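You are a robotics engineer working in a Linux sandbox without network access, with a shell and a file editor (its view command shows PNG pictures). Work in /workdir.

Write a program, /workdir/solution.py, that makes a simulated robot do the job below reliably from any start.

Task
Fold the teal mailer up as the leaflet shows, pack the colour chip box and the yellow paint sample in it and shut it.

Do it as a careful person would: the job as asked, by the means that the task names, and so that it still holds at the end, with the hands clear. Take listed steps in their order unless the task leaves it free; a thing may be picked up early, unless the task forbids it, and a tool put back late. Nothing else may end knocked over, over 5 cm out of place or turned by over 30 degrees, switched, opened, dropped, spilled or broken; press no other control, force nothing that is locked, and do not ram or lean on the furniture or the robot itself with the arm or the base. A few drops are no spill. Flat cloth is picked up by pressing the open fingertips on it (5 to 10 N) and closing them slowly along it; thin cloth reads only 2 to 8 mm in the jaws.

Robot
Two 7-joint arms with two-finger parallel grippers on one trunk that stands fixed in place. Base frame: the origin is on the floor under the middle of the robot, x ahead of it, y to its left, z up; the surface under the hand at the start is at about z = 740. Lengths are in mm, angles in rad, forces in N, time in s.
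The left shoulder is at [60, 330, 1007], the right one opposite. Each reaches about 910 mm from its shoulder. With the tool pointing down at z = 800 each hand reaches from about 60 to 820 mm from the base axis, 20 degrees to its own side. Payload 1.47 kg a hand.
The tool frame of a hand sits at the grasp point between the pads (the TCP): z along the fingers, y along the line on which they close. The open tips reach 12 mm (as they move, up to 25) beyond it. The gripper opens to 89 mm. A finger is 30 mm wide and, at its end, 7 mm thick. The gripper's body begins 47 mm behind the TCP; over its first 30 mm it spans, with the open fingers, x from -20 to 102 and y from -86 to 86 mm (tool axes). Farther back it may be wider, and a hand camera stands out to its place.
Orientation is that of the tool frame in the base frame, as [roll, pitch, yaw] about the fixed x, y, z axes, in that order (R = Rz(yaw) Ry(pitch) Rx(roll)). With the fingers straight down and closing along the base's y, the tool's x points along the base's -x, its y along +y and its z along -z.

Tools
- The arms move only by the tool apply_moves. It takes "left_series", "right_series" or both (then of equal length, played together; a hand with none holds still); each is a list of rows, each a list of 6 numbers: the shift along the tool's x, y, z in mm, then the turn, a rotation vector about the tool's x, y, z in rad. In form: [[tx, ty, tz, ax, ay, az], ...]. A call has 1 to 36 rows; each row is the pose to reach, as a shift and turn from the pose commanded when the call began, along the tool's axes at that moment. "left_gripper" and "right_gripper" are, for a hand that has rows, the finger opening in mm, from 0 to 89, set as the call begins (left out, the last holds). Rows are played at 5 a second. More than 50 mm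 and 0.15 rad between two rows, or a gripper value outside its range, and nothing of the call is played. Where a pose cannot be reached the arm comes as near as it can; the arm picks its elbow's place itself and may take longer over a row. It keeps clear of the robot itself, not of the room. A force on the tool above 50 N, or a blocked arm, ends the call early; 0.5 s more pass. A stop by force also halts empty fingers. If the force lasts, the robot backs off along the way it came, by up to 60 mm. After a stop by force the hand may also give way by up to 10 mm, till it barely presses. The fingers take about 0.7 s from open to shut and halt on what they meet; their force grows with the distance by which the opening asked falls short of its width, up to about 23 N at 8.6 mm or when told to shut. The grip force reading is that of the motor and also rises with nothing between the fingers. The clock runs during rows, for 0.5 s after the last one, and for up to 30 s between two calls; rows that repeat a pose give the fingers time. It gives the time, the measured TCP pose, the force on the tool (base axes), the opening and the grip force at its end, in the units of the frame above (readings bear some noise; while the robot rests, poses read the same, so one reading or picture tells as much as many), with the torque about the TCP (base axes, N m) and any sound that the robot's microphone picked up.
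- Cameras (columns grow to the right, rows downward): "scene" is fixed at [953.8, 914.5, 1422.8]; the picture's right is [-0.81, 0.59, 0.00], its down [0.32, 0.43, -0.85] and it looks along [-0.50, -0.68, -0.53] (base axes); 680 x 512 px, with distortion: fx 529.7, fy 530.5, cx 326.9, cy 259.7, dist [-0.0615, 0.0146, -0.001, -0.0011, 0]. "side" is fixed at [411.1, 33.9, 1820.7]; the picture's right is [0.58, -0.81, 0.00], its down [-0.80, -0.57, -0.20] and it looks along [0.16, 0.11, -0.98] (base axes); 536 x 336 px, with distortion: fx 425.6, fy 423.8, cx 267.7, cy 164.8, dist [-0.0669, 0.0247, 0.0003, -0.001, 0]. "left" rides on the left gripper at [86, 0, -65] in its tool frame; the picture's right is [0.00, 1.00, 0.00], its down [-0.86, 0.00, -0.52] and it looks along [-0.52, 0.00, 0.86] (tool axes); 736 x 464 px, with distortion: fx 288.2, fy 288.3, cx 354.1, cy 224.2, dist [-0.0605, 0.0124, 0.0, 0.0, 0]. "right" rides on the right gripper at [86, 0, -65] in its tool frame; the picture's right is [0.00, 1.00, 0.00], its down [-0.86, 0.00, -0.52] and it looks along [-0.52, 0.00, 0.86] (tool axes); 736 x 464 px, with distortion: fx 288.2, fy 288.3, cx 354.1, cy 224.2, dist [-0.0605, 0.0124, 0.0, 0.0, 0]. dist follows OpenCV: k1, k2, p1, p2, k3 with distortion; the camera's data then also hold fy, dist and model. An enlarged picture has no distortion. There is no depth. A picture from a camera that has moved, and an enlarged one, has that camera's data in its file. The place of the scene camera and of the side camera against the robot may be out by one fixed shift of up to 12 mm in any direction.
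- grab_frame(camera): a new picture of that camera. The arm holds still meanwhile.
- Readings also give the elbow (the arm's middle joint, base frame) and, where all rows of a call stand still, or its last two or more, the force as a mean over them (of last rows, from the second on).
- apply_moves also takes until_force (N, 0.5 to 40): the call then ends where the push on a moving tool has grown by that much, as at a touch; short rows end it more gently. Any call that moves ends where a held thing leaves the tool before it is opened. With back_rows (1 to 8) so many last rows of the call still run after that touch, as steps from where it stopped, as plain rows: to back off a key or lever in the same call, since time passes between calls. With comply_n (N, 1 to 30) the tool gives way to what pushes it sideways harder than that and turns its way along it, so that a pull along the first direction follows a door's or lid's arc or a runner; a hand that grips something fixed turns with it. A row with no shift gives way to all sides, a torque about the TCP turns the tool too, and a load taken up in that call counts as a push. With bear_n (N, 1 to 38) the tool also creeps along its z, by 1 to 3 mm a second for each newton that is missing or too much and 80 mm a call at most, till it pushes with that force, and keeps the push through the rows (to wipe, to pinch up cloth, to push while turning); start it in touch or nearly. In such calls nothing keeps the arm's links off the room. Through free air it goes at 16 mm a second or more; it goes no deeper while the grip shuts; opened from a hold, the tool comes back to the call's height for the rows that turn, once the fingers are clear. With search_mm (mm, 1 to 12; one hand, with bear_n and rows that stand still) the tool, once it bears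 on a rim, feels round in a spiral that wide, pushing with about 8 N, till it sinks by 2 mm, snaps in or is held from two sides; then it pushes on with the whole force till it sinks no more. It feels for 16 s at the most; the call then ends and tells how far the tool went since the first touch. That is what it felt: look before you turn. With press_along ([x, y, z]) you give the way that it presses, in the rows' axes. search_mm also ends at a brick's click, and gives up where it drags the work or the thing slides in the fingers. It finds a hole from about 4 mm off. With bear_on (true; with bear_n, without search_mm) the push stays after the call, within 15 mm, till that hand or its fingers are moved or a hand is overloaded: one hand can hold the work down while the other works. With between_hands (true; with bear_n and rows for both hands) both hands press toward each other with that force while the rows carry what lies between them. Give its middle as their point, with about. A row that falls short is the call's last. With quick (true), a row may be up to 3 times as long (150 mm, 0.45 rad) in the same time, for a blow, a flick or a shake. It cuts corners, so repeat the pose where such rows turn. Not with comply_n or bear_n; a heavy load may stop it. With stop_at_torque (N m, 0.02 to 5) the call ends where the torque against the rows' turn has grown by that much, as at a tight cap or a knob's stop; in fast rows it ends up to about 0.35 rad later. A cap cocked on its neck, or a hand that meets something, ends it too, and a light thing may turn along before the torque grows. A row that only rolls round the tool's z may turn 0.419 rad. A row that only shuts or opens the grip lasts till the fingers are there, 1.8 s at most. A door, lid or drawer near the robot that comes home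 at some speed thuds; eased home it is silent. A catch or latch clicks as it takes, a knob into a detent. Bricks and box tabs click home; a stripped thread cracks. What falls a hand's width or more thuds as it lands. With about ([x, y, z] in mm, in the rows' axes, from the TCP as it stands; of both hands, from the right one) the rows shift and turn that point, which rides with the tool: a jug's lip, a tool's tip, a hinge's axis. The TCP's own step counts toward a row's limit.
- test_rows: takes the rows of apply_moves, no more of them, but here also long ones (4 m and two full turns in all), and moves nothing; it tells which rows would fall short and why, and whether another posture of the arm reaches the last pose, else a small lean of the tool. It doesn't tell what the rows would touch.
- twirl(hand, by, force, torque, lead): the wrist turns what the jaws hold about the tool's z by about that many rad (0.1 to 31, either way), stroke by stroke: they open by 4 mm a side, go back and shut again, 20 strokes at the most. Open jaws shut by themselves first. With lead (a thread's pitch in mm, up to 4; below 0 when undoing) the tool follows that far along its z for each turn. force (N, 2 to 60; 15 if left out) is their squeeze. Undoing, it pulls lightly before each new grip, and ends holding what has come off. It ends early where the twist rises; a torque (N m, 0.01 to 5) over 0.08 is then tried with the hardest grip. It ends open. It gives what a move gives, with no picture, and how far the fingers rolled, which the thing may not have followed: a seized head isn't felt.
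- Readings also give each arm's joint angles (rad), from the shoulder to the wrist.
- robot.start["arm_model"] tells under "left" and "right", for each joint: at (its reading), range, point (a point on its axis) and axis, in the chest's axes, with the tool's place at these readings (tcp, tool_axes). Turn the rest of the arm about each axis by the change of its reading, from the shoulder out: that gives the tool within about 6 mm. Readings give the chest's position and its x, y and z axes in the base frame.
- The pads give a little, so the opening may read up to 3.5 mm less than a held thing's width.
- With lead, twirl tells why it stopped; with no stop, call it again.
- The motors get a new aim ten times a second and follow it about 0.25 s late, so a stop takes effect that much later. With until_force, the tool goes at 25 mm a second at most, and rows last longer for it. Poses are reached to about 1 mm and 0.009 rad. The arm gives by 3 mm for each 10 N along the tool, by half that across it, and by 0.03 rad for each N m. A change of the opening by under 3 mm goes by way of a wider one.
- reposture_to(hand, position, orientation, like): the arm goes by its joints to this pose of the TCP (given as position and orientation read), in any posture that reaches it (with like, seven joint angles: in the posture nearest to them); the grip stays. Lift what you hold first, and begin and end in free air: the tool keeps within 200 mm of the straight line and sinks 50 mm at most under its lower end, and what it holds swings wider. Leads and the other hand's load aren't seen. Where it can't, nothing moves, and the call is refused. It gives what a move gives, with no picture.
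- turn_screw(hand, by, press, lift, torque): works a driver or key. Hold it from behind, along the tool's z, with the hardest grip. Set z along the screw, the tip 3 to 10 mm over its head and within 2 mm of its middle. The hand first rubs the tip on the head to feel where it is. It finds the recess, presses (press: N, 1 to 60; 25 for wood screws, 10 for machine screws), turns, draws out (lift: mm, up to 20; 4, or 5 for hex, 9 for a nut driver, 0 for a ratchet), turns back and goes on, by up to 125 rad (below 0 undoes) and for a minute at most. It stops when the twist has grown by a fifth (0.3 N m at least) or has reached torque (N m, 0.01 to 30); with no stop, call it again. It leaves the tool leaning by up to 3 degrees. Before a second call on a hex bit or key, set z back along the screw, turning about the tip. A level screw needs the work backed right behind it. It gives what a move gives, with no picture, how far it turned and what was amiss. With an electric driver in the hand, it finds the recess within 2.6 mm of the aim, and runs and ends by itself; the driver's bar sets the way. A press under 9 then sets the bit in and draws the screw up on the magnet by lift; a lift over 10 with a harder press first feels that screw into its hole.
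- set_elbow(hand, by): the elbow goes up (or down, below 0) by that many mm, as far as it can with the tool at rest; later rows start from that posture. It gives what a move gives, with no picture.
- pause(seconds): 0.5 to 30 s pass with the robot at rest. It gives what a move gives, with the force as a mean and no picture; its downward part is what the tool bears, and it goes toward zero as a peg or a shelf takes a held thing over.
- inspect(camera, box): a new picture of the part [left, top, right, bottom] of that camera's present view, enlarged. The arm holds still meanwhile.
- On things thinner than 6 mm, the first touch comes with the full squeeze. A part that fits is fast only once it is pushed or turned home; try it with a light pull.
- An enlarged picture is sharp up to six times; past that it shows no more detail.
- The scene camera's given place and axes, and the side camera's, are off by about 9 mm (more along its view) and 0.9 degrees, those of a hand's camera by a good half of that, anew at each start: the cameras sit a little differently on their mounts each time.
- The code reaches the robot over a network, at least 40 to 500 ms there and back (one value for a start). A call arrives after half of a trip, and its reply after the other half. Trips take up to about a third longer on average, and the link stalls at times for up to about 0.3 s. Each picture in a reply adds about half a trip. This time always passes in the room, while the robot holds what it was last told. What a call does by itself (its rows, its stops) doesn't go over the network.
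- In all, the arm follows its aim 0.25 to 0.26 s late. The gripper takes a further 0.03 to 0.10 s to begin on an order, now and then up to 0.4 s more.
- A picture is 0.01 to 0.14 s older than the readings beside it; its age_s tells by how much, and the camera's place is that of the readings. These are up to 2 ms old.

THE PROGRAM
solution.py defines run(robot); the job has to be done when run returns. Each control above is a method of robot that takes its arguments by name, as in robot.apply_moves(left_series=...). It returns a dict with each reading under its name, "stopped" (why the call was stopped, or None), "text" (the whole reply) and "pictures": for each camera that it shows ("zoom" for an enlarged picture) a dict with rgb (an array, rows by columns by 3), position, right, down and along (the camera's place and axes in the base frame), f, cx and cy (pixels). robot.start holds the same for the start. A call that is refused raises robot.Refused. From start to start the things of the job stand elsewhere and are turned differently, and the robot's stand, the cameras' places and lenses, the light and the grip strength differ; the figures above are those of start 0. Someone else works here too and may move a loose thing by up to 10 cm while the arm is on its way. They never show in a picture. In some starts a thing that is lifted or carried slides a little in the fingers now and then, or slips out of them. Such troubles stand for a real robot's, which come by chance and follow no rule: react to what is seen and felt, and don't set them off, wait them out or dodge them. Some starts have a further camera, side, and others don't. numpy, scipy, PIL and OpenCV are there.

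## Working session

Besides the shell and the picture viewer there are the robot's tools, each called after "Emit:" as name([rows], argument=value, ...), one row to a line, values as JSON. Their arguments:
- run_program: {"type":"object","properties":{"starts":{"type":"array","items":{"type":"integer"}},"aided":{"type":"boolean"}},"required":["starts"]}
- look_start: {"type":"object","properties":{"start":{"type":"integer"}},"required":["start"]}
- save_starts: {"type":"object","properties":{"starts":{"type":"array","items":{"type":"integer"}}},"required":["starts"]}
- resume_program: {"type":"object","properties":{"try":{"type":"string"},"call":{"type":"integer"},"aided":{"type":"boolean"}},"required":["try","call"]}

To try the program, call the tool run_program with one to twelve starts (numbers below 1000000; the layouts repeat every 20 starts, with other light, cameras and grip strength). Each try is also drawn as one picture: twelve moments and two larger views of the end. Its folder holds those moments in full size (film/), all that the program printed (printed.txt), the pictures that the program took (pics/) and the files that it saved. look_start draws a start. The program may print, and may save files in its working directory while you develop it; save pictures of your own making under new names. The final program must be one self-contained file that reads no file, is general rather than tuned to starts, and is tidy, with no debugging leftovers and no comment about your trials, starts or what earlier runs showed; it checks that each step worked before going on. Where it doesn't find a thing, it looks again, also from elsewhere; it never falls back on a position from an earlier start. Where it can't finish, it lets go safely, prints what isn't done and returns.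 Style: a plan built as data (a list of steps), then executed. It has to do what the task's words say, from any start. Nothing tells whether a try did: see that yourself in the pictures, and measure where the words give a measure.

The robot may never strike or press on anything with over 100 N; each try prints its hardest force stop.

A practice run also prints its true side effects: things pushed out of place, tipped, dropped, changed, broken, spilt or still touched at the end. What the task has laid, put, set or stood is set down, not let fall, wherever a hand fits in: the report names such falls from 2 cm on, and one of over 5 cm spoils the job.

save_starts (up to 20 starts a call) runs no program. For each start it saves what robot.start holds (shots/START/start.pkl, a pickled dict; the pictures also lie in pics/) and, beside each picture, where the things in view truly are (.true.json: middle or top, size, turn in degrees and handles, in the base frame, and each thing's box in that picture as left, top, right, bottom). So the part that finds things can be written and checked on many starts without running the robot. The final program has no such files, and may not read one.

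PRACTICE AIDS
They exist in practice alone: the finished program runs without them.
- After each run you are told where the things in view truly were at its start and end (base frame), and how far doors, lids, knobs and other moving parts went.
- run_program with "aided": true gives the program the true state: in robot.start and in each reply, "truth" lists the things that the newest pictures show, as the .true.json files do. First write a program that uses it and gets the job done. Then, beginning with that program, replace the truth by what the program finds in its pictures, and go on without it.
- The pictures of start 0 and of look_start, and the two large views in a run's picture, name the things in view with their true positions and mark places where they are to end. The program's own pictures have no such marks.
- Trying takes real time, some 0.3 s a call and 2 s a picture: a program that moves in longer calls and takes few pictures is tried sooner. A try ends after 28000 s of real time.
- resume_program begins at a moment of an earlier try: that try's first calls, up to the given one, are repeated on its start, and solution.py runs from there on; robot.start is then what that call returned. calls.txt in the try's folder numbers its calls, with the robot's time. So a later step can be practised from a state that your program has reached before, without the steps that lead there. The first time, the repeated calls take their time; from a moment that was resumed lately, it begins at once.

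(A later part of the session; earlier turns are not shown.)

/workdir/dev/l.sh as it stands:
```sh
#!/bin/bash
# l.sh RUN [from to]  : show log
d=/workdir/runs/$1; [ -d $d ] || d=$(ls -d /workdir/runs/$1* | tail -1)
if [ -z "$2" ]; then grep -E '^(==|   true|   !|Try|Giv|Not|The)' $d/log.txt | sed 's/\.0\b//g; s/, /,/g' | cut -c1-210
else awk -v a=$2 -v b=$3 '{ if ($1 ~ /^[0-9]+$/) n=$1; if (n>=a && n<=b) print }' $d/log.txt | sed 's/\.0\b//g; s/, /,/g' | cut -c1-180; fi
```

Emit:
run_program(starts=[11,12,0,4,5,6], aided=true)

```text
start 11: the program ran to its end; ended at 74 s after 50 calls; force stops 0; side effects: none; picture: runs/049_start11/film.png
truly, at the start (base frame, mm): teal mailer middle [648.0, -73.0, 741.0], turned 144.0 degrees; colour chip box middle [758.0, -391.0, 748.0], turned -139.0 degrees; teal mailer inside top [646.0, -76.0, 743.0], turned 144.0 degrees; yellow paint sample middle [636.0, 243.0, 750.0], turned -141.0 degrees; teal mailer right inner wall middle [504.0, 31.0, 741.0], turned to -0.0 degrees (shut 90.0, open 0.0); teal mailer right wall top middle [530.0, 12.0, 741.0], turned to -0.0 degrees (shut 90.0, open 0.0); teal mailer right front ear middle [611.0, 52.0, 741.0], turned to -0.0 degrees (shut 90.0, open 0.0); teal mailer right outer wall middle [556.0, -7.0, 741.0], turned to -0.0 degrees (shut 90.0, open 0.0); teal mailer right back ear middle [519.0, -78.0, 741.0], turned to 0.0 degrees (shut 90.0, open 0.0); teal mailer front wall middle [695.0, -7.0, 741.0], turned to 0.0 degrees (shut 90.0, open 0.0); teal mailer right lid wing middle [479.0, -149.0, 741.0], turned to 0.0 degrees (shut 90.0, open 0.0); teal mailer back wall middle [601.0, -139.0, 741.0], turned to -0.0 degrees (shut 90.0, open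 0.0); teal mailer lid middle [555.0, -203.0, 741.0], turned to -0.0 degrees (shut 90.0, open 0.0); teal mailer left front ear middle [778.0, -67.0, 741.0], turned to -0.0 degrees (shut 90.0, open 0.0); teal mailer left outer wall middle [740.0, -138.0, 741.0], turned to -0.0 degrees (shut 90.0, open 0.0); teal mailer left back ear middle [685.0, -197.0, 741.0], turned to 0.0 degrees (shut 90.0, open 0.0)
truly, at the end (base frame, mm): teal mailer middle [644.0, -76.0, 742.0], turned 145.0 degrees; colour chip box middle [758.0, -391.0, 748.0], turned -139.0 degrees; teal mailer inside top [642.0, -79.0, 743.0], turned 145.0 degrees; yellow paint sample middle [541.0, 347.0, 750.0], turned 180.0 degrees; teal mailer front wall middle [690.0, -10.0, 742.0], turned to 0.1 degrees (shut 90.0, open 0.0); teal mailer back wall middle [597.0, -142.0, 742.0], turned to 0.0 degrees (shut 90.0, open 0.0); teal mailer right front ear middle [606.0, 48.0, 742.0], turned to 0.0 degrees (shut 90.0, open 0.0); teal mailer lid middle [552.0, -207.0, 742.0], turned to -0.0 degrees (shut 90.0, open 0.0); teal mailer right outer wall middle [551.0, -11.0, 742.0], turned to 0.0 degrees (shut 90.0, open 0.0); teal mailer right back ear middle [514.0, -82.0, 742.0], turned to 0.1 degrees (shut 90.0, open 0.0); teal mailer left back ear middle [682.0, -200.0, 742.0], turned to 0.0 degrees (shut 90.0, open 0.0); teal mailer left front ear middle [773.0, -70.0, 742.0], turned to -0.0 degrees (shut 90.0, open 0.0); teal mailer right wall top middle [525.0, 8.0, 742.0], turned to -0.0 degrees (shut 90.0, open 0.0); teal mailer right lid wing middle [475.0, -154.0, 742.0], turned to 0.0 degrees (shut 90.0, open 0.0); teal mailer left lid wing middle [628.0, -261.0, 742.0], turned to -0.0 degrees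 (shut 90.0, open 0.0); teal mailer left outer wall middle [736.0, -141.0, 742.0], turned to 0.0 degrees (shut 90.0, open 0.0)
truly, parts that move: teal mailer right inner wall turns from 90 (shut) to 0 (open) degrees: -0 at the start, -0 to -0 on the way, -0 at the end; teal mailer right wall top turns from 90 (shut) to 0 (open) degrees: -0 at the start, -0 to -0 on the way, -0 at the end; teal mailer right front ear turns from 90 (shut) to 0 (open) degrees: -0 at the start, -0 to -0 on the way, 0 at the end; teal mailer right outer wall turns from 90 (shut) to 0 (open) degrees: -0 at the start, -0 to -0 on the way, 0 at the end; teal mailer right back ear turns from 90 (shut) to 0 (open) degrees: 0 at the start, 0 to 0.1 on the way, 0.1 at the end; teal mailer front wall turns from 90 (shut) to 0 (open) degrees: 0 at the start, 0 to 0.1 on the way, 0.1 at the end; teal mailer right lid wing turns from 90 (shut) to 0 (open) degrees: 0 at the start, 0 to 0 on the way, 0 at the end; teal mailer back wall turns from 90 (shut) to 0 (open) degrees: -0 at the start, -0 to -0 on the way, 0 at the end
Trying to fold up the front wall: the front wall is not between the fingers.
Giving up: out of reach.
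Not done: fold up the front wall; fold up the back wall; fold in the right ears; fold in the left ears; roll in the left side wall; roll in the right side wall; pack the yellow paint sample; pack the colour chip box; fold the lid's left wing; fold the lid's right wing; fold the tuck flap; shut the lid.

start 12: the program ran to its end; ended at 624 s after 336 calls; force stops 0; side effects: none; picture: runs/049_start12/film.png
truly, at the start (base frame, mm): teal mailer middle [616.0, -163.0, 741.0], turned 67.0 degrees; colour chip box middle [538.0, -492.0, 748.0], turned 30.0 degrees; teal mailer inside top [613.0, -162.0, 743.0], turned 67.0 degrees; yellow paint sample middle [567.0, 308.0, 750.0], turned 178.0 degrees; teal mailer left back ear middle [503.0, -227.0, 741.0], turned to 0.0 degrees (shut 90.0, open 0.0); teal mailer left inner wall middle [547.0, -327.0, 741.0], turned to -0.0 degrees (shut 90.0, open 0.0); teal mailer left wall top middle [559.0, -298.0, 741.0], turned to -0.0 degrees (shut 90.0, open 0.0); teal mailer left lid wing middle [432.0, -187.0, 741.0], turned to 0.0 degrees (shut 90.0, open 0.0); teal mailer right lid wing middle [505.0, -15.0, 741.0], turned to 0.0 degrees (shut 90.0, open 0.0); teal mailer left outer wall middle [572.0, -267.0, 741.0], turned to -0.0 degrees (shut 90.0, open 0.0); teal mailer back wall middle [541.0, -132.0, 741.0], turned to -0.0 degrees (shut 90.0, open 0.0); teal mailer tuck flap middle [399.0, -71.0, 741.0], turned to -0.0 degrees (shut 90.0, open 0.0); teal mailer lid middle [468.0, -101.0, 741.0], turned to -0.0 degrees (shut 90.0, open 0.0); teal mailer right back ear middle [583.0, -38.0, 741.0], turned to 0.0 degrees (shut 90.0, open 0.0); teal mailer left front ear middle [650.0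, -289.0, 741.0], turned to -0.0 degrees (shut 90.0, open 0.0); teal mailer front wall middle [691.0, -195.0, 741.0], turned to 0.0 degrees (shut 90.0, open 0.0)
truly, at the end (base frame, mm): teal mailer middle [555.0, 39.0, 741.0], turned 90.0 degrees; teal mailer inside top [551.0, 39.0, 743.0], turned 90.0 degrees; yellow paint sample middle [554.0, 80.0, 753.0], turned -179.0 degrees; teal mailer right wall top middle [555.0, 119.0, 801.0], turned to 88.6 degrees (shut 90.0, open 0.0); teal mailer left wall top middle [555.0, -41.0, 801.0], turned to 84.1 degrees (shut 90.0, open 0.0); teal mailer right outer wall middle [555.0, 122.0, 771.0], turned to 89.5 degrees (shut 90.0, open 0.0); teal mailer left outer wall middle [555.0, -45.0, 771.0], turned to 89.6 degrees (shut 90.0, open 0.0); teal mailer right front ear middle [585.0, 119.0, 771.0], turned to 89.4 degrees (shut 90.0, open 0.0); teal mailer right lid wing middle [554.0, 111.0, 777.0], turned to 89.9 degrees (shut 90.0, open 0.0); teal mailer right inner wall middle [555.0, 115.0, 772.0], turned to 90.7 degrees (shut 90.0, open 0.0); teal mailer left front ear middle [586.0, -41.0, 771.0], turned to 89.4 degrees (shut 90.0, open 0.0); teal mailer left lid wing middle [554.0, -33.0, 777.0], turned to 89.1 degrees (shut 90.0, open 0.0); teal mailer left inner wall middle [555.0, -38.0, 773.0], turned to 95.2 degrees (shut 90.0, open 0.0); teal mailer right back ear middle [526.0, 119.0, 769.0], turned to 89.5 degrees (shut 90.0, open 0.0); teal mailer left back ear middle [527.0, -41.0, 769.0], turned to 89.5 degrees (shut 90.0, open 0.0); teal mailer lid middle [555.0, 39.0, 798.0], turned to 91.3 degrees (shut 90.0, open 0.0)
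truly, parts that move: teal mailer left back ear turns from 90 (shut) to 0 (open) degrees: 0 at the start, -30.7 to 161.2 on the way, 89.5 at the end; teal mailer left inner wall turns from 90 (shut) to 0 (open) degrees: -0 at the start, -0 to 108.2 on the way, 95.2 at the end; teal mailer left wall top turns from 90 (shut) to 0 (open) degrees: -0 at the start, -0.7 to 95.1 on the way, 84.1 at the end; teal mailer left lid wing turns from 90 (shut) to 0 (open) degrees: 0 at the start, 0 to 169.3 on the way, 89.1 at the end; teal mailer right lid wing turns from 90 (shut) to 0 (open) degrees: 0 at the start, 0 to 171.4 on the way, 89.9 at the end; teal mailer left outer wall turns from 90 (shut) to 0 (open) degrees: -0 at the start, -0.1 to 90.4 on the way, 89.6 at the end; teal mailer back wall turns from 90 (shut) to 0 (open) degrees: -0 at the start, -0 to 150.1 on the way, 91.3 at the end; teal mailer tuck flap turns from 90 (shut) to 0 (open) degrees: -0 at the start, -0.2 to 111.9 on the way, 88.1 at the end
The mailer is folded, packed and shut.

start 0: the program ran to its end; ended at 606 s after 319 calls; force stops 0; side effects: none; picture: runs/049_start0/film.png
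truly, at the start (base frame, mm): teal mailer middle [560.0, 73.0, 741.0], turned -122.0 degrees; colour chip box middle [566.0, -156.0, 748.0], turned 50.0 degrees; teal mailer inside top [563.0, 71.0, 743.0], turned -122.0 degrees; yellow paint sample middle [574.0, 381.0, 750.0], turned 100.0 degrees; teal mailer right inner wall middle [466.0, -78.0, 741.0], turned to -0.0 degrees (shut 90.0, open 0.0); teal mailer right wall top middle [483.0, -51.0, 741.0], turned to -0.0 degrees (shut 90.0, open 0.0); teal mailer right outer wall middle [500.0, -23.0, 741.0], turned to -0.0 degrees (shut 90.0, open 0.0); teal mailer right back ear middle [573.0, -56.0, 741.0], turned to 0.0 degrees (shut 90.0, open 0.0); teal mailer right front ear middle [438.0, 28.0, 741.0], turned to -0.0 degrees (shut 90.0, open 0.0); teal mailer right lid wing middle [647.0, -91.0, 741.0], turned to 0.0 degrees (shut 90.0, open 0.0); teal mailer back wall middle [629.0, 30.0, 741.0], turned to -0.0 degrees (shut 90.0, open 0.0); teal mailer front wall middle [492.0, 116.0, 741.0], turned to 0.0 degrees (shut 90.0, open 0.0); teal mailer lid middle [696.0, -12.0, 741.0], turned to -0.0 degrees (shut 90.0, open 0.0); teal mailer tuck flap middle [760.0, -52.0, 741.0], turned to -0.0 degrees (shut 90.0, open 0.0); teal mailer left back ear middle [682.0, 118.0, 741.0], turned to 0.0 degrees (shut 90.0, open 0.0); teal mailer left front ear middle [547.0, 202.0, 741.0], turned to -0.0 degrees (shut 90.0, open 0.0)
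truly, at the end (base frame, mm): teal mailer middle [538.0, 41.0, 741.0], turned 90.0 degrees; colour chip box middle [540.0, -132.0, 748.0], turned 0.0 degrees; teal mailer inside top [534.0, 41.0, 743.0], turned 90.0 degrees; yellow paint sample middle [574.0, 381.0, 750.0], turned 100.0 degrees; teal mailer right lid wing middle [477.0, 134.0, 850.0], turned to 1.2 degrees (shut 90.0, open 0.0); teal mailer left lid wing middle [477.0, -53.0, 850.0], turned to 0.1 degrees (shut 90.0, open 0.0); teal mailer right wall top middle [538.0, 121.0, 801.0], turned to 83.5 degrees (shut 90.0, open 0.0); teal mailer left wall top middle [538.0, -99.0, 746.0], turned to 135.9 degrees (shut 90.0, open 0.0); teal mailer right outer wall middle [538.0, 124.0, 771.0], turned to 89.5 degrees (shut 90.0, open 0.0); teal mailer right front ear middle [567.0, 121.0, 770.0], turned to 89.4 degrees (shut 90.0, open 0.0); teal mailer left inner wall middle [538.0, -68.0, 748.0], turned to 43.4 degrees (shut 90.0, open 0.0); teal mailer right inner wall middle [538.0, 117.0, 773.0], turned to 95.8 degrees (shut 90.0, open 0.0); teal mailer left front ear middle [567.0, -35.0, 770.0], turned to 101.5 degrees (shut 90.0, open 0.0); teal mailer left outer wall middle [538.0, -72.0, 743.0], turned to 2.2 degrees (shut 90.0, open 0.0); teal mailer right back ear middle [506.0, 121.0, 772.0], turned to 89.4 degrees (shut 90.0, open 0.0); teal mailer left back ear middle [506.0, -35.0, 771.0], turned to 100.5 degrees (shut 90.0, open 0.0)
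truly, parts that move: teal mailer right inner wall turns from 90 (shut) to 0 (open) degrees: -0 at the start, -0 to 108.7 on the way, 95.8 at the end; teal mailer right wall top turns from 90 (shut) to 0 (open) degrees: -0 at the start, -0 to 94.7 on the way, 83.5 at the end; teal mailer right outer wall turns from 90 (shut) to 0 (open) degrees: -0 at the start, -0 to 90.4 on the way, 89.5 at the end; teal mailer right back ear turns from 90 (shut) to 0 (open) degrees: 0 at the start, -30.3 to 159.9 on the way, 89.4 at the end; teal mailer right front ear turns from 90 (shut) to 0 (open) degrees: -0 at the start, -16.5 to 164.7 on the way, 89.4 at the end; teal mailer right lid wing turns from 90 (shut) to 0 (open) degrees: 0 at the start, 0 to 1.5 on the way, 1.2 at the end; teal mailer back wall turns from 90 (shut) to 0 (open) degrees: -0 at the start, -0 to 149.9 on the way, 84.7 at the end; teal mailer front wall turns from 90 (shut) to 0 (open) degrees: 0 at the start, 0 to 144.3 on the way, 89.8 at the end
Trying to move the goods out of the way: it slipped out of the fingers.
Not done: roll in the right side wall; pack the yellow paint sample; pack the colour chip box; fold the lid's left wing; fold the lid's right wing; fold the tuck flap; shut the lid.

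start 4: the program ran to its end; ended at 694 s after 367 calls; force stops 0; side effects: none; picture: runs/049_start4/film.png
truly, at the start (base frame, mm): teal mailer middle [613.0, 34.0, 741.0], turned 152.0 degrees; colour chip box middle [533.0, -356.0, 748.0], turned -159.0 degrees; teal mailer inside top [611.0, 30.0, 743.0], turned 152.0 degrees; yellow paint sample middle [745.0, 291.0, 750.0], turned -110.0 degrees; teal mailer tuck flap middle [502.0, -174.0, 741.0], turned to -0.0 degrees (shut 90.0, open 0.0); teal mailer right lid wing middle [455.0, -64.0, 741.0], turned to 0.0 degrees (shut 90.0, open 0.0); teal mailer lid middle [537.0, -108.0, 741.0], turned to -0.0 degrees (shut 90.0, open 0.0); teal mailer right back ear middle [485.0, 12.0, 741.0], turned to 0.0 degrees (shut 90.0, open 0.0); teal mailer back wall middle [575.0, -38.0, 741.0], turned to -0.0 degrees (shut 90.0, open 0.0); teal mailer left lid wing middle [620.0, -152.0, 741.0], turned to 0.0 degrees (shut 90.0, open 0.0); teal mailer left back ear middle [666.0, -85.0, 741.0], turned to 0.0 degrees (shut 90.0, open 0.0); teal mailer right outer wall middle [513.0, 87.0, 741.0], turned to -0.0 degrees (shut 90.0, open 0.0); teal mailer right wall top middle [484.0, 103.0, 741.0], turned to -0.0 degrees (shut 90.0, open 0.0); teal mailer right inner wall middle [456.0, 118.0, 741.0], turned to -0.0 degrees (shut 90.0, open 0.0); teal mailer left outer wall middle [713.0, -19.0, 741.0], turned to -0.0 degrees (shut 90.0, open 0.0); teal mailer left wall top middle [742.0, -35.0, 741.0], turned to -0.0 degrees (shut 90.0, open 0.0)
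truly, at the end (base frame, mm): teal mailer middle [550.0, 38.0, 741.0], turned 88.0 degrees; colour chip box middle [545.0, 16.0, 751.0], turned 179.0 degrees; teal mailer inside top [546.0, 38.0, 743.0], turned 88.0 degrees; yellow paint sample middle [554.0, 77.0, 753.0], turned 176.0 degrees; teal mailer left wall top middle [548.0, -42.0, 801.0], turned to 87.1 degrees (shut 90.0, open 0.0); teal mailer right wall top middle [553.0, 118.0, 801.0], turned to 89.4 degrees (shut 90.0, open 0.0); teal mailer left outer wall middle [548.0, -45.0, 771.0], turned to 89.5 degrees (shut 90.0, open 0.0); teal mailer left front ear middle [579.0, -43.0, 771.0], turned to 89.4 degrees (shut 90.0, open 0.0); teal mailer right outer wall middle [553.0, 122.0, 771.0], turned to 89.5 degrees (shut 90.0, open 0.0); teal mailer left lid wing middle [547.0, -34.0, 777.0], turned to 89.0 degrees (shut 90.0, open 0.0); teal mailer left inner wall middle [548.0, -38.0, 772.0], turned to 92.2 degrees (shut 90.0, open 0.0); teal mailer right front ear middle [584.0, 117.0, 771.0], turned to 89.4 degrees (shut 90.0, open 0.0); teal mailer right lid wing middle [551.0, 110.0, 777.0], turned to 90.1 degrees (shut 90.0, open 0.0); teal mailer right inner wall middle [552.0, 114.0, 772.0], turned to 89.9 degrees (shut 90.0, open 0.0); teal mailer left back ear middle [520.0, -41.0, 769.0], turned to 89.5 degrees (shut 90.0, open 0.0); teal mailer right back ear middle [524.0, 119.0, 769.0], turned to 89.5 degrees (shut 90.0, open 0.0)
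truly, parts that move: teal mailer tuck flap turns from 90 (shut) to 0 (open) degrees: -0 at the start, -0.4 to 108.6 on the way, 88.1 at the end; teal mailer right lid wing turns from 90 (shut) to 0 (open) degrees: 0 at the start, 0 to 172 on the way, 90.1 at the end; teal mailer lid turns from 90 (shut) to 0 (open) degrees: -0 at the start, -29.9 to 91.4 on the way, 91.3 at the end; teal mailer right back ear turns from 90 (shut) to 0 (open) degrees: 0 at the start, -29.5 to 162.3 on the way, 89.5 at the end; teal mailer back wall turns from 90 (shut) to 0 (open) degrees: -0 at the start, -0 to 149.8 on the way, 91.3 at the end; teal mailer left lid wing turns from 90 (shut) to 0 (open) degrees: 0 at the start, 0 to 167 on the way, 89 at the end; teal mailer left back ear turns from 90 (shut) to 0 (open) degrees: 0 at the start, -29.5 to 162.1 on the way, 89.5 at the end; teal mailer right outer wall turns from 90 (shut) to 0 (open) degrees: -0 at the start, -0 to 90.4 on the way, 89.5 at the end
The mailer is folded, packed and shut.

start 5: the program ran to its end; ended at 677 s after 353 calls; force stops 0; side effects: none; picture: runs/049_start5/film.png
truly, at the start (base frame, mm): teal mailer middle [506.0, -40.0, 741.0], turned -51.0 degrees; colour chip box middle [577.0, -394.0, 748.0], turned 68.0 degrees; teal mailer inside top [509.0, -37.0, 743.0], turned -51.0 degrees; yellow paint sample middle [510.0, 267.0, 750.0], turned 108.0 degrees; teal mailer left wall top middle [414.0, 74.0, 741.0], turned to -0.0 degrees (shut 90.0, open 0.0); teal mailer left inner wall middle [394.0, 99.0, 741.0], turned to -0.0 degrees (shut 90.0, open 0.0); teal mailer left back ear middle [504.0, 90.0, 741.0], turned to 0.0 degrees (shut 90.0, open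 0.0); teal mailer left outer wall middle [435.0, 48.0, 741.0], turned to -0.0 degrees (shut 90.0, open 0.0); teal mailer left lid wing middle [572.0, 134.0, 741.0], turned to 0.0 degrees (shut 90.0, open 0.0); teal mailer left front ear middle [380.0, -10.0, 741.0], turned to -0.0 degrees (shut 90.0, open 0.0); teal mailer back wall middle [569.0, 11.0, 741.0], turned to -0.0 degrees (shut 90.0, open 0.0); teal mailer right inner wall middle [617.0, -178.0, 741.0], turned to -0.0 degrees (shut 90.0, open 0.0); teal mailer lid middle [631.0, 61.0, 741.0], turned to -0.0 degrees (shut 90.0, open 0.0); teal mailer right front ear middle [508.0, -170.0, 741.0], turned to -0.0 degrees (shut 90.0, open 0.0); teal mailer right wall top middle [597.0, -154.0, 741.0], turned to -0.0 degrees (shut 90.0, open 0.0); teal mailer front wall middle [443.0, -90.0, 741.0], turned to 0.0 degrees (shut 90.0, open 0.0)
truly, at the end (base frame, mm): teal mailer middle [547.0, 38.0, 741.0], turned 89.0 degrees; colour chip box middle [542.0, 16.0, 751.0], turned -1.0 degrees; teal mailer inside top [543.0, 38.0, 743.0], turned 89.0 degrees; yellow paint sample middle [542.0, 79.0, 753.0], turned -177.0 degrees; teal mailer left wall top middle [546.0, -42.0, 800.0], turned to 90.8 degrees (shut 90.0, open 0.0); teal mailer right wall top middle [549.0, 118.0, 801.0], turned to 86.7 degrees (shut 90.0, open 0.0); teal mailer left outer wall middle [546.0, -46.0, 771.0], turned to 89.5 degrees (shut 90.0, open 0.0); teal mailer left front ear middle [577.0, -43.0, 771.0], turned to 89.4 degrees (shut 90.0, open 0.0); teal mailer right outer wall middle [549.0, 121.0, 771.0], turned to 89.5 degrees (shut 90.0, open 0.0); teal mailer left lid wing middle [545.0, -35.0, 777.0], turned to 89.0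 degrees (shut 90.0, open 0.0); teal mailer right front ear middle [580.0, 117.0, 771.0], turned to 89.4 degrees (shut 90.0, open 0.0); teal mailer left inner wall middle [546.0, -39.0, 772.0], turned to 88.5 degrees (shut 90.0, open 0.0); teal mailer right lid wing middle [547.0, 110.0, 777.0], turned to 89.0 degrees (shut 90.0, open 0.0); teal mailer right inner wall middle [549.0, 114.0, 772.0], turned to 92.6 degrees (shut 90.0, open 0.0); teal mailer left back ear middle [518.0, -42.0, 769.0], turned to 89.5 degrees (shut 90.0, open 0.0); teal mailer right back ear middle [520.0, 118.0, 769.0], turned to 89.5 degrees (shut 90.0, open 0.0)
truly, parts that move: teal mailer left wall top turns from 90 (shut) to 0 (open) degrees: -0 at the start, -0.7 to 97.2 on the way, 90.8 at the end; teal mailer left inner wall turns from 90 (shut) to 0 (open) degrees: -0 at the start, -0 to 106 on the way, 88.5 at the end; teal mailer left back ear turns from 90 (shut) to 0 (open) degrees: 0 at the start, -31.8 to 163.8 on the way, 89.5 at the end; teal mailer left outer wall turns from 90 (shut) to 0 (open) degrees: -0 at the start, -0 to 90.4 on the way, 89.5 at the end; teal mailer left lid wing turns from 90 (shut) to 0 (open) degrees: 0 at the start, 0 to 168.1 on the way, 89 at the end; teal mailer left front ear turns from 90 (shut) to 0 (open) degrees: -0 at the start, -16.1 to 159.9 on the way, 89.4 at the end; teal mailer back wall turns from 90 (shut) to 0 (open) degrees: -0 at the start, -0 to 150.3 on the way, 91.3 at the end; teal mailer right inner wall turns from 90 (shut) to 0 (open) degrees: -0 at the start, -0 to 108.7 on the way, 92.6 at the end
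The mailer is folded, packed and shut.

start 6: the program ran to its end; ended at 691 s after 376 calls; force stops 2, the hardest at 50 N; side effects: none; picture: runs/049_start6/film.png
truly, at the start (base frame, mm): teal mailer middle [549.0, -79.0, 741.0], turned -57.0 degrees; colour chip box middle [704.0, -349.0, 748.0], turned -97.0 degrees; teal mailer inside top [552.0, -77.0, 743.0], turned -57.0 degrees; yellow paint sample middle [648.0, 311.0, 750.0], turned -179.0 degrees; teal mailer left inner wall middle [451.0, 70.0, 741.0], turned to -0.0 degrees (shut 90.0, open 0.0); teal mailer left wall top middle [469.0, 43.0, 741.0], turned to -0.0 degrees (shut 90.0, open 0.0); teal mailer left outer wall middle [487.0, 16.0, 741.0], turned to -0.0 degrees (shut 90.0, open 0.0); teal mailer left back ear middle [559.0, 51.0, 741.0], turned to 0.0 degrees (shut 90.0, open 0.0); teal mailer left front ear middle [426.0, -37.0, 741.0], turned to -0.0 degrees (shut 90.0, open 0.0); teal mailer left lid wing middle [632.0, 88.0, 741.0], turned to 0.0 degrees (shut 90.0, open 0.0); teal mailer back wall middle [617.0, -34.0, 741.0], turned to -0.0 degrees (shut 90.0, open 0.0); teal mailer front wall middle [481.0, -123.0, 741.0], turned to 0.0 degrees (shut 90.0, open 0.0); teal mailer lid middle [683.0, 9.0, 741.0], turned to -0.0 degrees (shut 90.0, open 0.0); teal mailer tuck flap middle [746.0, 51.0, 741.0], turned to -0.0 degrees (shut 90.0, open 0.0); teal mailer right back ear middle [672.0, -121.0, 741.0], turned to 0.0 degrees (shut 90.0, open 0.0); teal mailer right outer wall middle [611.0, -173.0, 741.0], turned to -0.0 degrees (shut 90.0, open 0.0)
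truly, at the end (base frame, mm): teal mailer middle [550.0, 37.0, 741.0], turned 89.0 degrees; colour chip box middle [546.0, 13.0, 751.0], turned 179.0 degrees; teal mailer inside top [546.0, 37.0, 743.0], turned 89.0 degrees; yellow paint sample middle [548.0, 75.0, 753.0], turned 179.0 degrees; teal mailer left wall top middle [549.0, -43.0, 801.0], turned to 81.9 degrees (shut 90.0, open 0.0); teal mailer right wall top middle [552.0, 117.0, 801.0], turned to 84.3 degrees (shut 90.0, open 0.0); teal mailer left outer wall middle [549.0, -47.0, 771.0], turned to 89.6 degrees (shut 90.0, open 0.0); teal mailer left front ear middle [579.0, -44.0, 771.0], turned to 89.4 degrees (shut 90.0, open 0.0); teal mailer right outer wall middle [552.0, 120.0, 771.0], turned to 89.5 degrees (shut 90.0, open 0.0); teal mailer left inner wall middle [549.0, -40.0, 773.0], turned to 97.3 degrees (shut 90.0, open 0.0); teal mailer left lid wing middle [548.0, -36.0, 777.0], turned to 89.0 degrees (shut 90.0, open 0.0); teal mailer right front ear middle [582.0, 116.0, 771.0], turned to 89.4 degrees (shut 90.0, open 0.0); teal mailer right inner wall middle [552.0, 113.0, 773.0], turned to 94.9 degrees (shut 90.0, open 0.0); teal mailer right lid wing middle [551.0, 109.0, 777.0], turned to 90.2 degrees (shut 90.0, open 0.0); teal mailer left back ear middle [520.0, -43.0, 769.0], turned to 89.5 degrees (shut 90.0, open 0.0); teal mailer right back ear middle [524.0, 117.0, 769.0], turned to 89.5 degrees (shut 90.0, open 0.0)
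truly, parts that move: teal mailer left inner wall turns from 90 (shut) to 0 (open) degrees: -0 at the start, -0 to 106.9 on the way, 97.3 at the end; teal mailer left wall top turns from 90 (shut) to 0 (open) degrees: -0 at the start, -0.7 to 95.7 on the way, 81.9 at the end; teal mailer left outer wall turns from 90 (shut) to 0 (open) degrees: -0 at the start, -0.1 to 90.4 on the way, 89.6 at the end; teal mailer left back ear turns from 90 (shut) to 0 (open) degrees: 0 at the start, -31.9 to 157.8 on the way, 89.5 at the end; teal mailer left front ear turns from 90 (shut) to 0 (open) degrees: -0 at the start, -16.1 to 161.7 on the way, 89.4 at the end; teal mailer left lid wing turns from 90 (shut) to 0 (open) degrees: 0 at the start, 0 to 166.7 on the way, 89 at the end; teal mailer back wall turns from 90 (shut) to 0 (open) degrees: -0 at the start, -0.1 to 150.4 on the way, 91.3 at the end; teal mailer front wall turns from 90 (shut) to 0 (open) degrees: 0 at the start, 0 to 144.1 on the way, 87 at the end
Trying to fold up the front wall: stopped in row 7 (left hand): the force on the tool passed its limit at 50 N (the readings are from after the stop); the commanded pose is now the measured one.
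Trying to fold up the front wall: stopped in row 13 (left hand): the force on the tool passed its limit at 50 N (the readings are from after the stop); the commanded pose is now the measured one.
The mailer is folded, packed and shut.
```

```bash
cd /workdir; ls runs | tail -7
```

```text
048_start3
049_start0
049_start11
049_start12
049_start4
049_start5
049_start6
```

```bash
cd /workdir && for s in 11 0 6; do echo "--- $s"; dev/l.sh 049_start$s | grep -v '^   true' | cut -c1-125 | head -22; done; for s in 12 4 5; do echo "--- $s"; dev/l.sh 049_start$s | grep -v '^   true' | sed 's/ cpu=[0-9]*//; s/ M(.*//; s/^== //; s/ call / /; s/; the commanded.*//; s/fold \(up\|in\)\? \?the //' | tr '\n' ';' | cut -c1-1100; echo; done
```

```text
--- 11
== find the mailer and the goods call 14 t=17 cpu=0 E-376 clicks 0 M(648,-73,144.3)  | (636,243,-141) (758,-391,-139)
== move the goods out of the way call 32 t=40 cpu=1 E-376 clicks 0 M(648,-73,144.3)  | (541,347,180) (758,-391,-139)
Trying to fold up the front wall: the front wall is not between the fingers.
   ! 50 left hand out of reach,approached as far as the arm can: row 4 (row 4: the arm is stretched; short by 20 mm and 0 rad
Giving up: out of reach.
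Not done: fold up the front wall; fold up the back wall; fold in the right ears; fold in the left ears; roll in the left side
--- 0
== find the mailer and the goods call 13 t=19 cpu=0 E-368 clicks 0 M(560,73,-122)  | (574,381,100) (566,-156,50)
   ! 22 stopped in row 9 (right hand): the held thing left the tool; the commanded pose is now the measured one
Trying to move the goods out of the way: it slipped out of the fingers.
== move the goods out of the way call 28 t=46 cpu=1 E-346 clicks 0 M(560,73,-122)  | (574,381,100) (546,-244,10)
== move the goods out of the way call 44 t=71 cpu=1 E-347 clicks 0 M(560,73,-122)  | (574,381,100) (541,-265,0)
== fold up the front wall call 80 t=145 cpu=1 E-354 clicks 0 M(540,42,90) FW=83 | (574,381,100) (541,-265,0)
   ! 101 stopped in row 3 (right hand): the held thing left the tool; the commanded pose is now the measured one
== fold up the back wall call 109 t=210 cpu=1 E-348 clicks 0 M(540,40,88.9) FW=83 BW=87 Lbe=-12 Rbe=-12 | (574,381,100) (541,
== fold in the right ears call 130 t=257 cpu=2 E-353 clicks 0 M(539,40,88.9) FW=83 BW=76 Lbe=-12 Rfe=87 Rbe=83 | (574,381,100
== fold in the left ears call 151 t=307 cpu=2 E-347 clicks 0 M(538,40,88.9) FW=83 BW=76 Lfe=87 Lbe=84 Rfe=87 Rbe=83 | (574,38
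   ! 175 heard: click
== roll in the left side wall call 185 t=369 cpu=2 E-349 clicks 1 M(538,39,88.9) FW=89 BW=86 Lfe=89 Lbe=89 Lh1=90 Lh2=83 Lh3=
== roll in the right side wall call 218 t=427 cpu=2 E-378 clicks 1 M(538,80,88.9) FW=89 BW=86 Lfe=89 Lbe=89 Lh1=90 Lh2=83 Lh3
== roll in the right side wall call 253 t=487 cpu=3 E-359 clicks 1 M(540,40,90) FW=89 BW=86 Lfe=89 Lbe=89 Lh1=90 Lh2=83 Lh3=9
== roll in the right side wall call 286 t=546 cpu=3 E-345 clicks 1 M(539,40,90) FW=89 BW=86 Lfe=89 Lbe=89 Lh1=90 Lh2=84 Lh3=9
== roll in the right side wall call 319 t=604 cpu=3 E-332 clicks 1 M(538,41,90) FW=89 BW=86 Lfe=89 Lbe=89 Lh1=90 Lh2=84 Lh3=9
Not done: roll in the right side wall; pack the yellow paint sample; pack the colour chip box; fold the lid's left wing; fold
--- 6
== find the mailer and the goods call 13 t=17 cpu=0 E-373 clicks 0 M(549,-79,-56.8)  | (648,311,-179) (704,-349,-97)
== move the goods out of the way call 29 t=41 cpu=1 E-373 clicks 0 M(549,-79,-56.8)  | (541,344,-179) (704,-349,-97)
   ! 38 stopped in row 7 (left hand): the force on the tool passed its limit at 50 N (the readings are from after the stop); 
Trying to fold up the front wall: stopped in row 7 (left hand): the force on the tool passed its limit at 50 N (the readings 
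== fold up the front wall call 47 t=71 cpu=1 E-347 clicks 0 M(552,-77,-56)  | (541,344,-179) (704,-349,-97)
   ! 57 stopped in row 13 (left hand): the force on the tool passed its limit at 50 N (the readings are from after the stop);
Trying to fold up the front wall: stopped in row 13 (left hand): the force on the tool passed its limit at 50 N (the readings
== fold up the front wall call 66 t=103 cpu=1 E-333 clicks 0 M(555,-75,-56.4)  | (541,344,-179) (704,-349,-97)
== fold up the front wall call 102 t=174 cpu=1 E-361 clicks 0 M(541,39,90) FW=83 | (541,344,-179) (704,-349,-97)
   ! 124 stopped in row 3 (right hand): the held thing left the tool; the commanded pose is now the measured one
== fold up the back wall call 132 t=238 cpu=2 E-357 clicks 0 M(541,38,88.9) FW=83 BW=87 Lbe=-13 Rbe=-13 | (541,344,-179) (704
== fold in the right ears call 153 t=284 cpu=2 E-362 clicks 0 M(541,38,88.9) FW=83 BW=76 Lbe=-13 Rfe=85 Rbe=83 | (541,344,-17
== fold in the left ears call 175 t=334 cpu=2 E-352 clicks 0 M(542,38,88.9) FW=83 BW=76 Lfe=85 Lbe=84 Rfe=85 Rbe=83 | (541,34
   ! 199 heard: click
== roll in the left side wall call 210 t=396 cpu=2 E-353 clicks 1 M(543,38,88.9) FW=89 BW=86 Lfe=89 Lbe=89 Lh1=90 Lh2=85 Lh3=
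   ! 232 heard: click
== roll in the right side wall call 242 t=449 cpu=2 E-385 clicks 2 M(541,38,88.9) FW=89 BW=86 Lfe=89 Lbe=89 Lh1=90 Lh2=84 Lh3
== pack the yellow paint sample call 262 t=482 cpu=3 E-334 clicks 2 M(541,38,88.9) FW=89 BW=86 Lfe=89 Lbe=89 Lh1=90 Lh2=84 Lh
== pack the colour chip box call 285 t=522 cpu=3 E-330 clicks 2 M(541,38,88.9) FW=89 BW=86 Lfe=89 Lbe=89 Lh1=90 Lh2=84 Lh3=95
== fold the lid's left wing call 303 t=557 cpu=3 E-328 clicks 2 M(549,37,88.9) FW=89 BW=86 Lfe=89 Lbe=89 Lh1=90 Lh2=84 Lh3=95
== fold the lid's right wing call 320 t=591 cpu=3 E-334 clicks 2 M(552,37,88.9) FW=89 BW=86 Lfe=89 Lbe=89 Lh1=90 Lh2=84 Lh3=9
== fold the tuck flap call 340 t=626 cpu=3 E-332 clicks 2 M(551,37,88.9) FW=89 BW=86 lid=-11 tuck=55 Lfe=89 Lbe=90 Lh1=90 Lh2
--- 12
find the mailer and the goods 13 t=21 E-436 clicks 0;move the goods out of the way 29 t=45 E-369 clicks 0;front wall 64 t=116 E-360 clicks 0;   ! 86 stopped in row 3 (right hand): the held thing left the tool;back wall 95 t=180 E-356 clicks 0;right ears 114 t=223 E-365 clicks 0;left ears 136 t=273 E-353 clicks 0;   ! 160 heard: click;roll in the left side wall 170 t=333 E-351 clicks 1;   ! 192 heard: click;roll in the right side wall 202 t=386 E-389 clicks 2;pack the yellow paint sample 222 t=419 E-336 clicks 2;pack the colour chip box 244 t=455 E-362 clicks 2;lid's left wing 262 t=489 E-342 clicks 2;lid's right wing 279 t=523 E-343 clicks 2;tuck flap 300 t=560 E-343 clicks 2;   ! 324 stopped in row 4 (left hand): the held thing left the tool;shut the lid 336 t=623 E-345 clicks 2;The mailer is folded,packed and shut.;

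--- 4
find the mailer and the goods 13 t=17 E-406 clicks 0;front wall 49 t=90 E-349 clicks 0;   ! 72 stopped in row 3 (right hand): the held thing left the tool;back wall 81 t=155 E-320 clicks 0;right ears 103 t=203 E-320 clicks 0;left ears 124 t=251 E-311 clicks 0;left ears 147 t=301 E-310 clicks 0;   ! 171 heard: click;roll in the left side wall 182 t=363 E-309 clicks 1;   ! 205 heard: click;roll in the right side wall 216 t=420 E-332 clicks 2;pack the yellow paint sample 255 t=488 E-295 clicks 2;pack the colour chip box 274 t=520 E-304 clicks 2;lid's left wing 292 t=554 E-318 clicks 2;lid's right wing 308 t=587 E-316 clicks 2;tuck flap 329 t=624 E-317 clicks 2;   ! 354 stopped in row 4 (left hand): the held thing left the tool;shut the lid 367 t=692 E-347 clicks 2;The mailer is folded,packed and shut.;

--- 5
find the mailer and the goods 13 t=22 E-492 clicks 0;move the goods out of the way 33 t=54 E-364 clicks 0;front wall 73 t=135 E-314 clicks 0;   ! 94 stopped in row 3 (right hand): the held thing left the tool;back wall 102 t=199 E-318 clicks 0;right ears 123 t=246 E-320 clicks 0;left ears 145 t=298 E-313 clicks 0;   ! 170 heard: click;roll in the left side wall 181 t=361 E-314 clicks 1;   ! 205 heard: click;roll in the right side wall 216 t=419 E-338 clicks 2;pack the yellow paint sample 237 t=456 E-303 clicks 2;pack the colour chip box 259 t=496 E-308 clicks 2;lid's left wing 279 t=536 E-314 clicks 2;lid's right wing 297 t=572 E-318 clicks 2;tuck flap 318 t=612 E-314 clicks 2;   ! 339 stopped in row 4 (left hand): the held thing left the tool;shut the lid 353 t=675 E-331 clicks 2;The mailer is folded,packed and shut.;
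```

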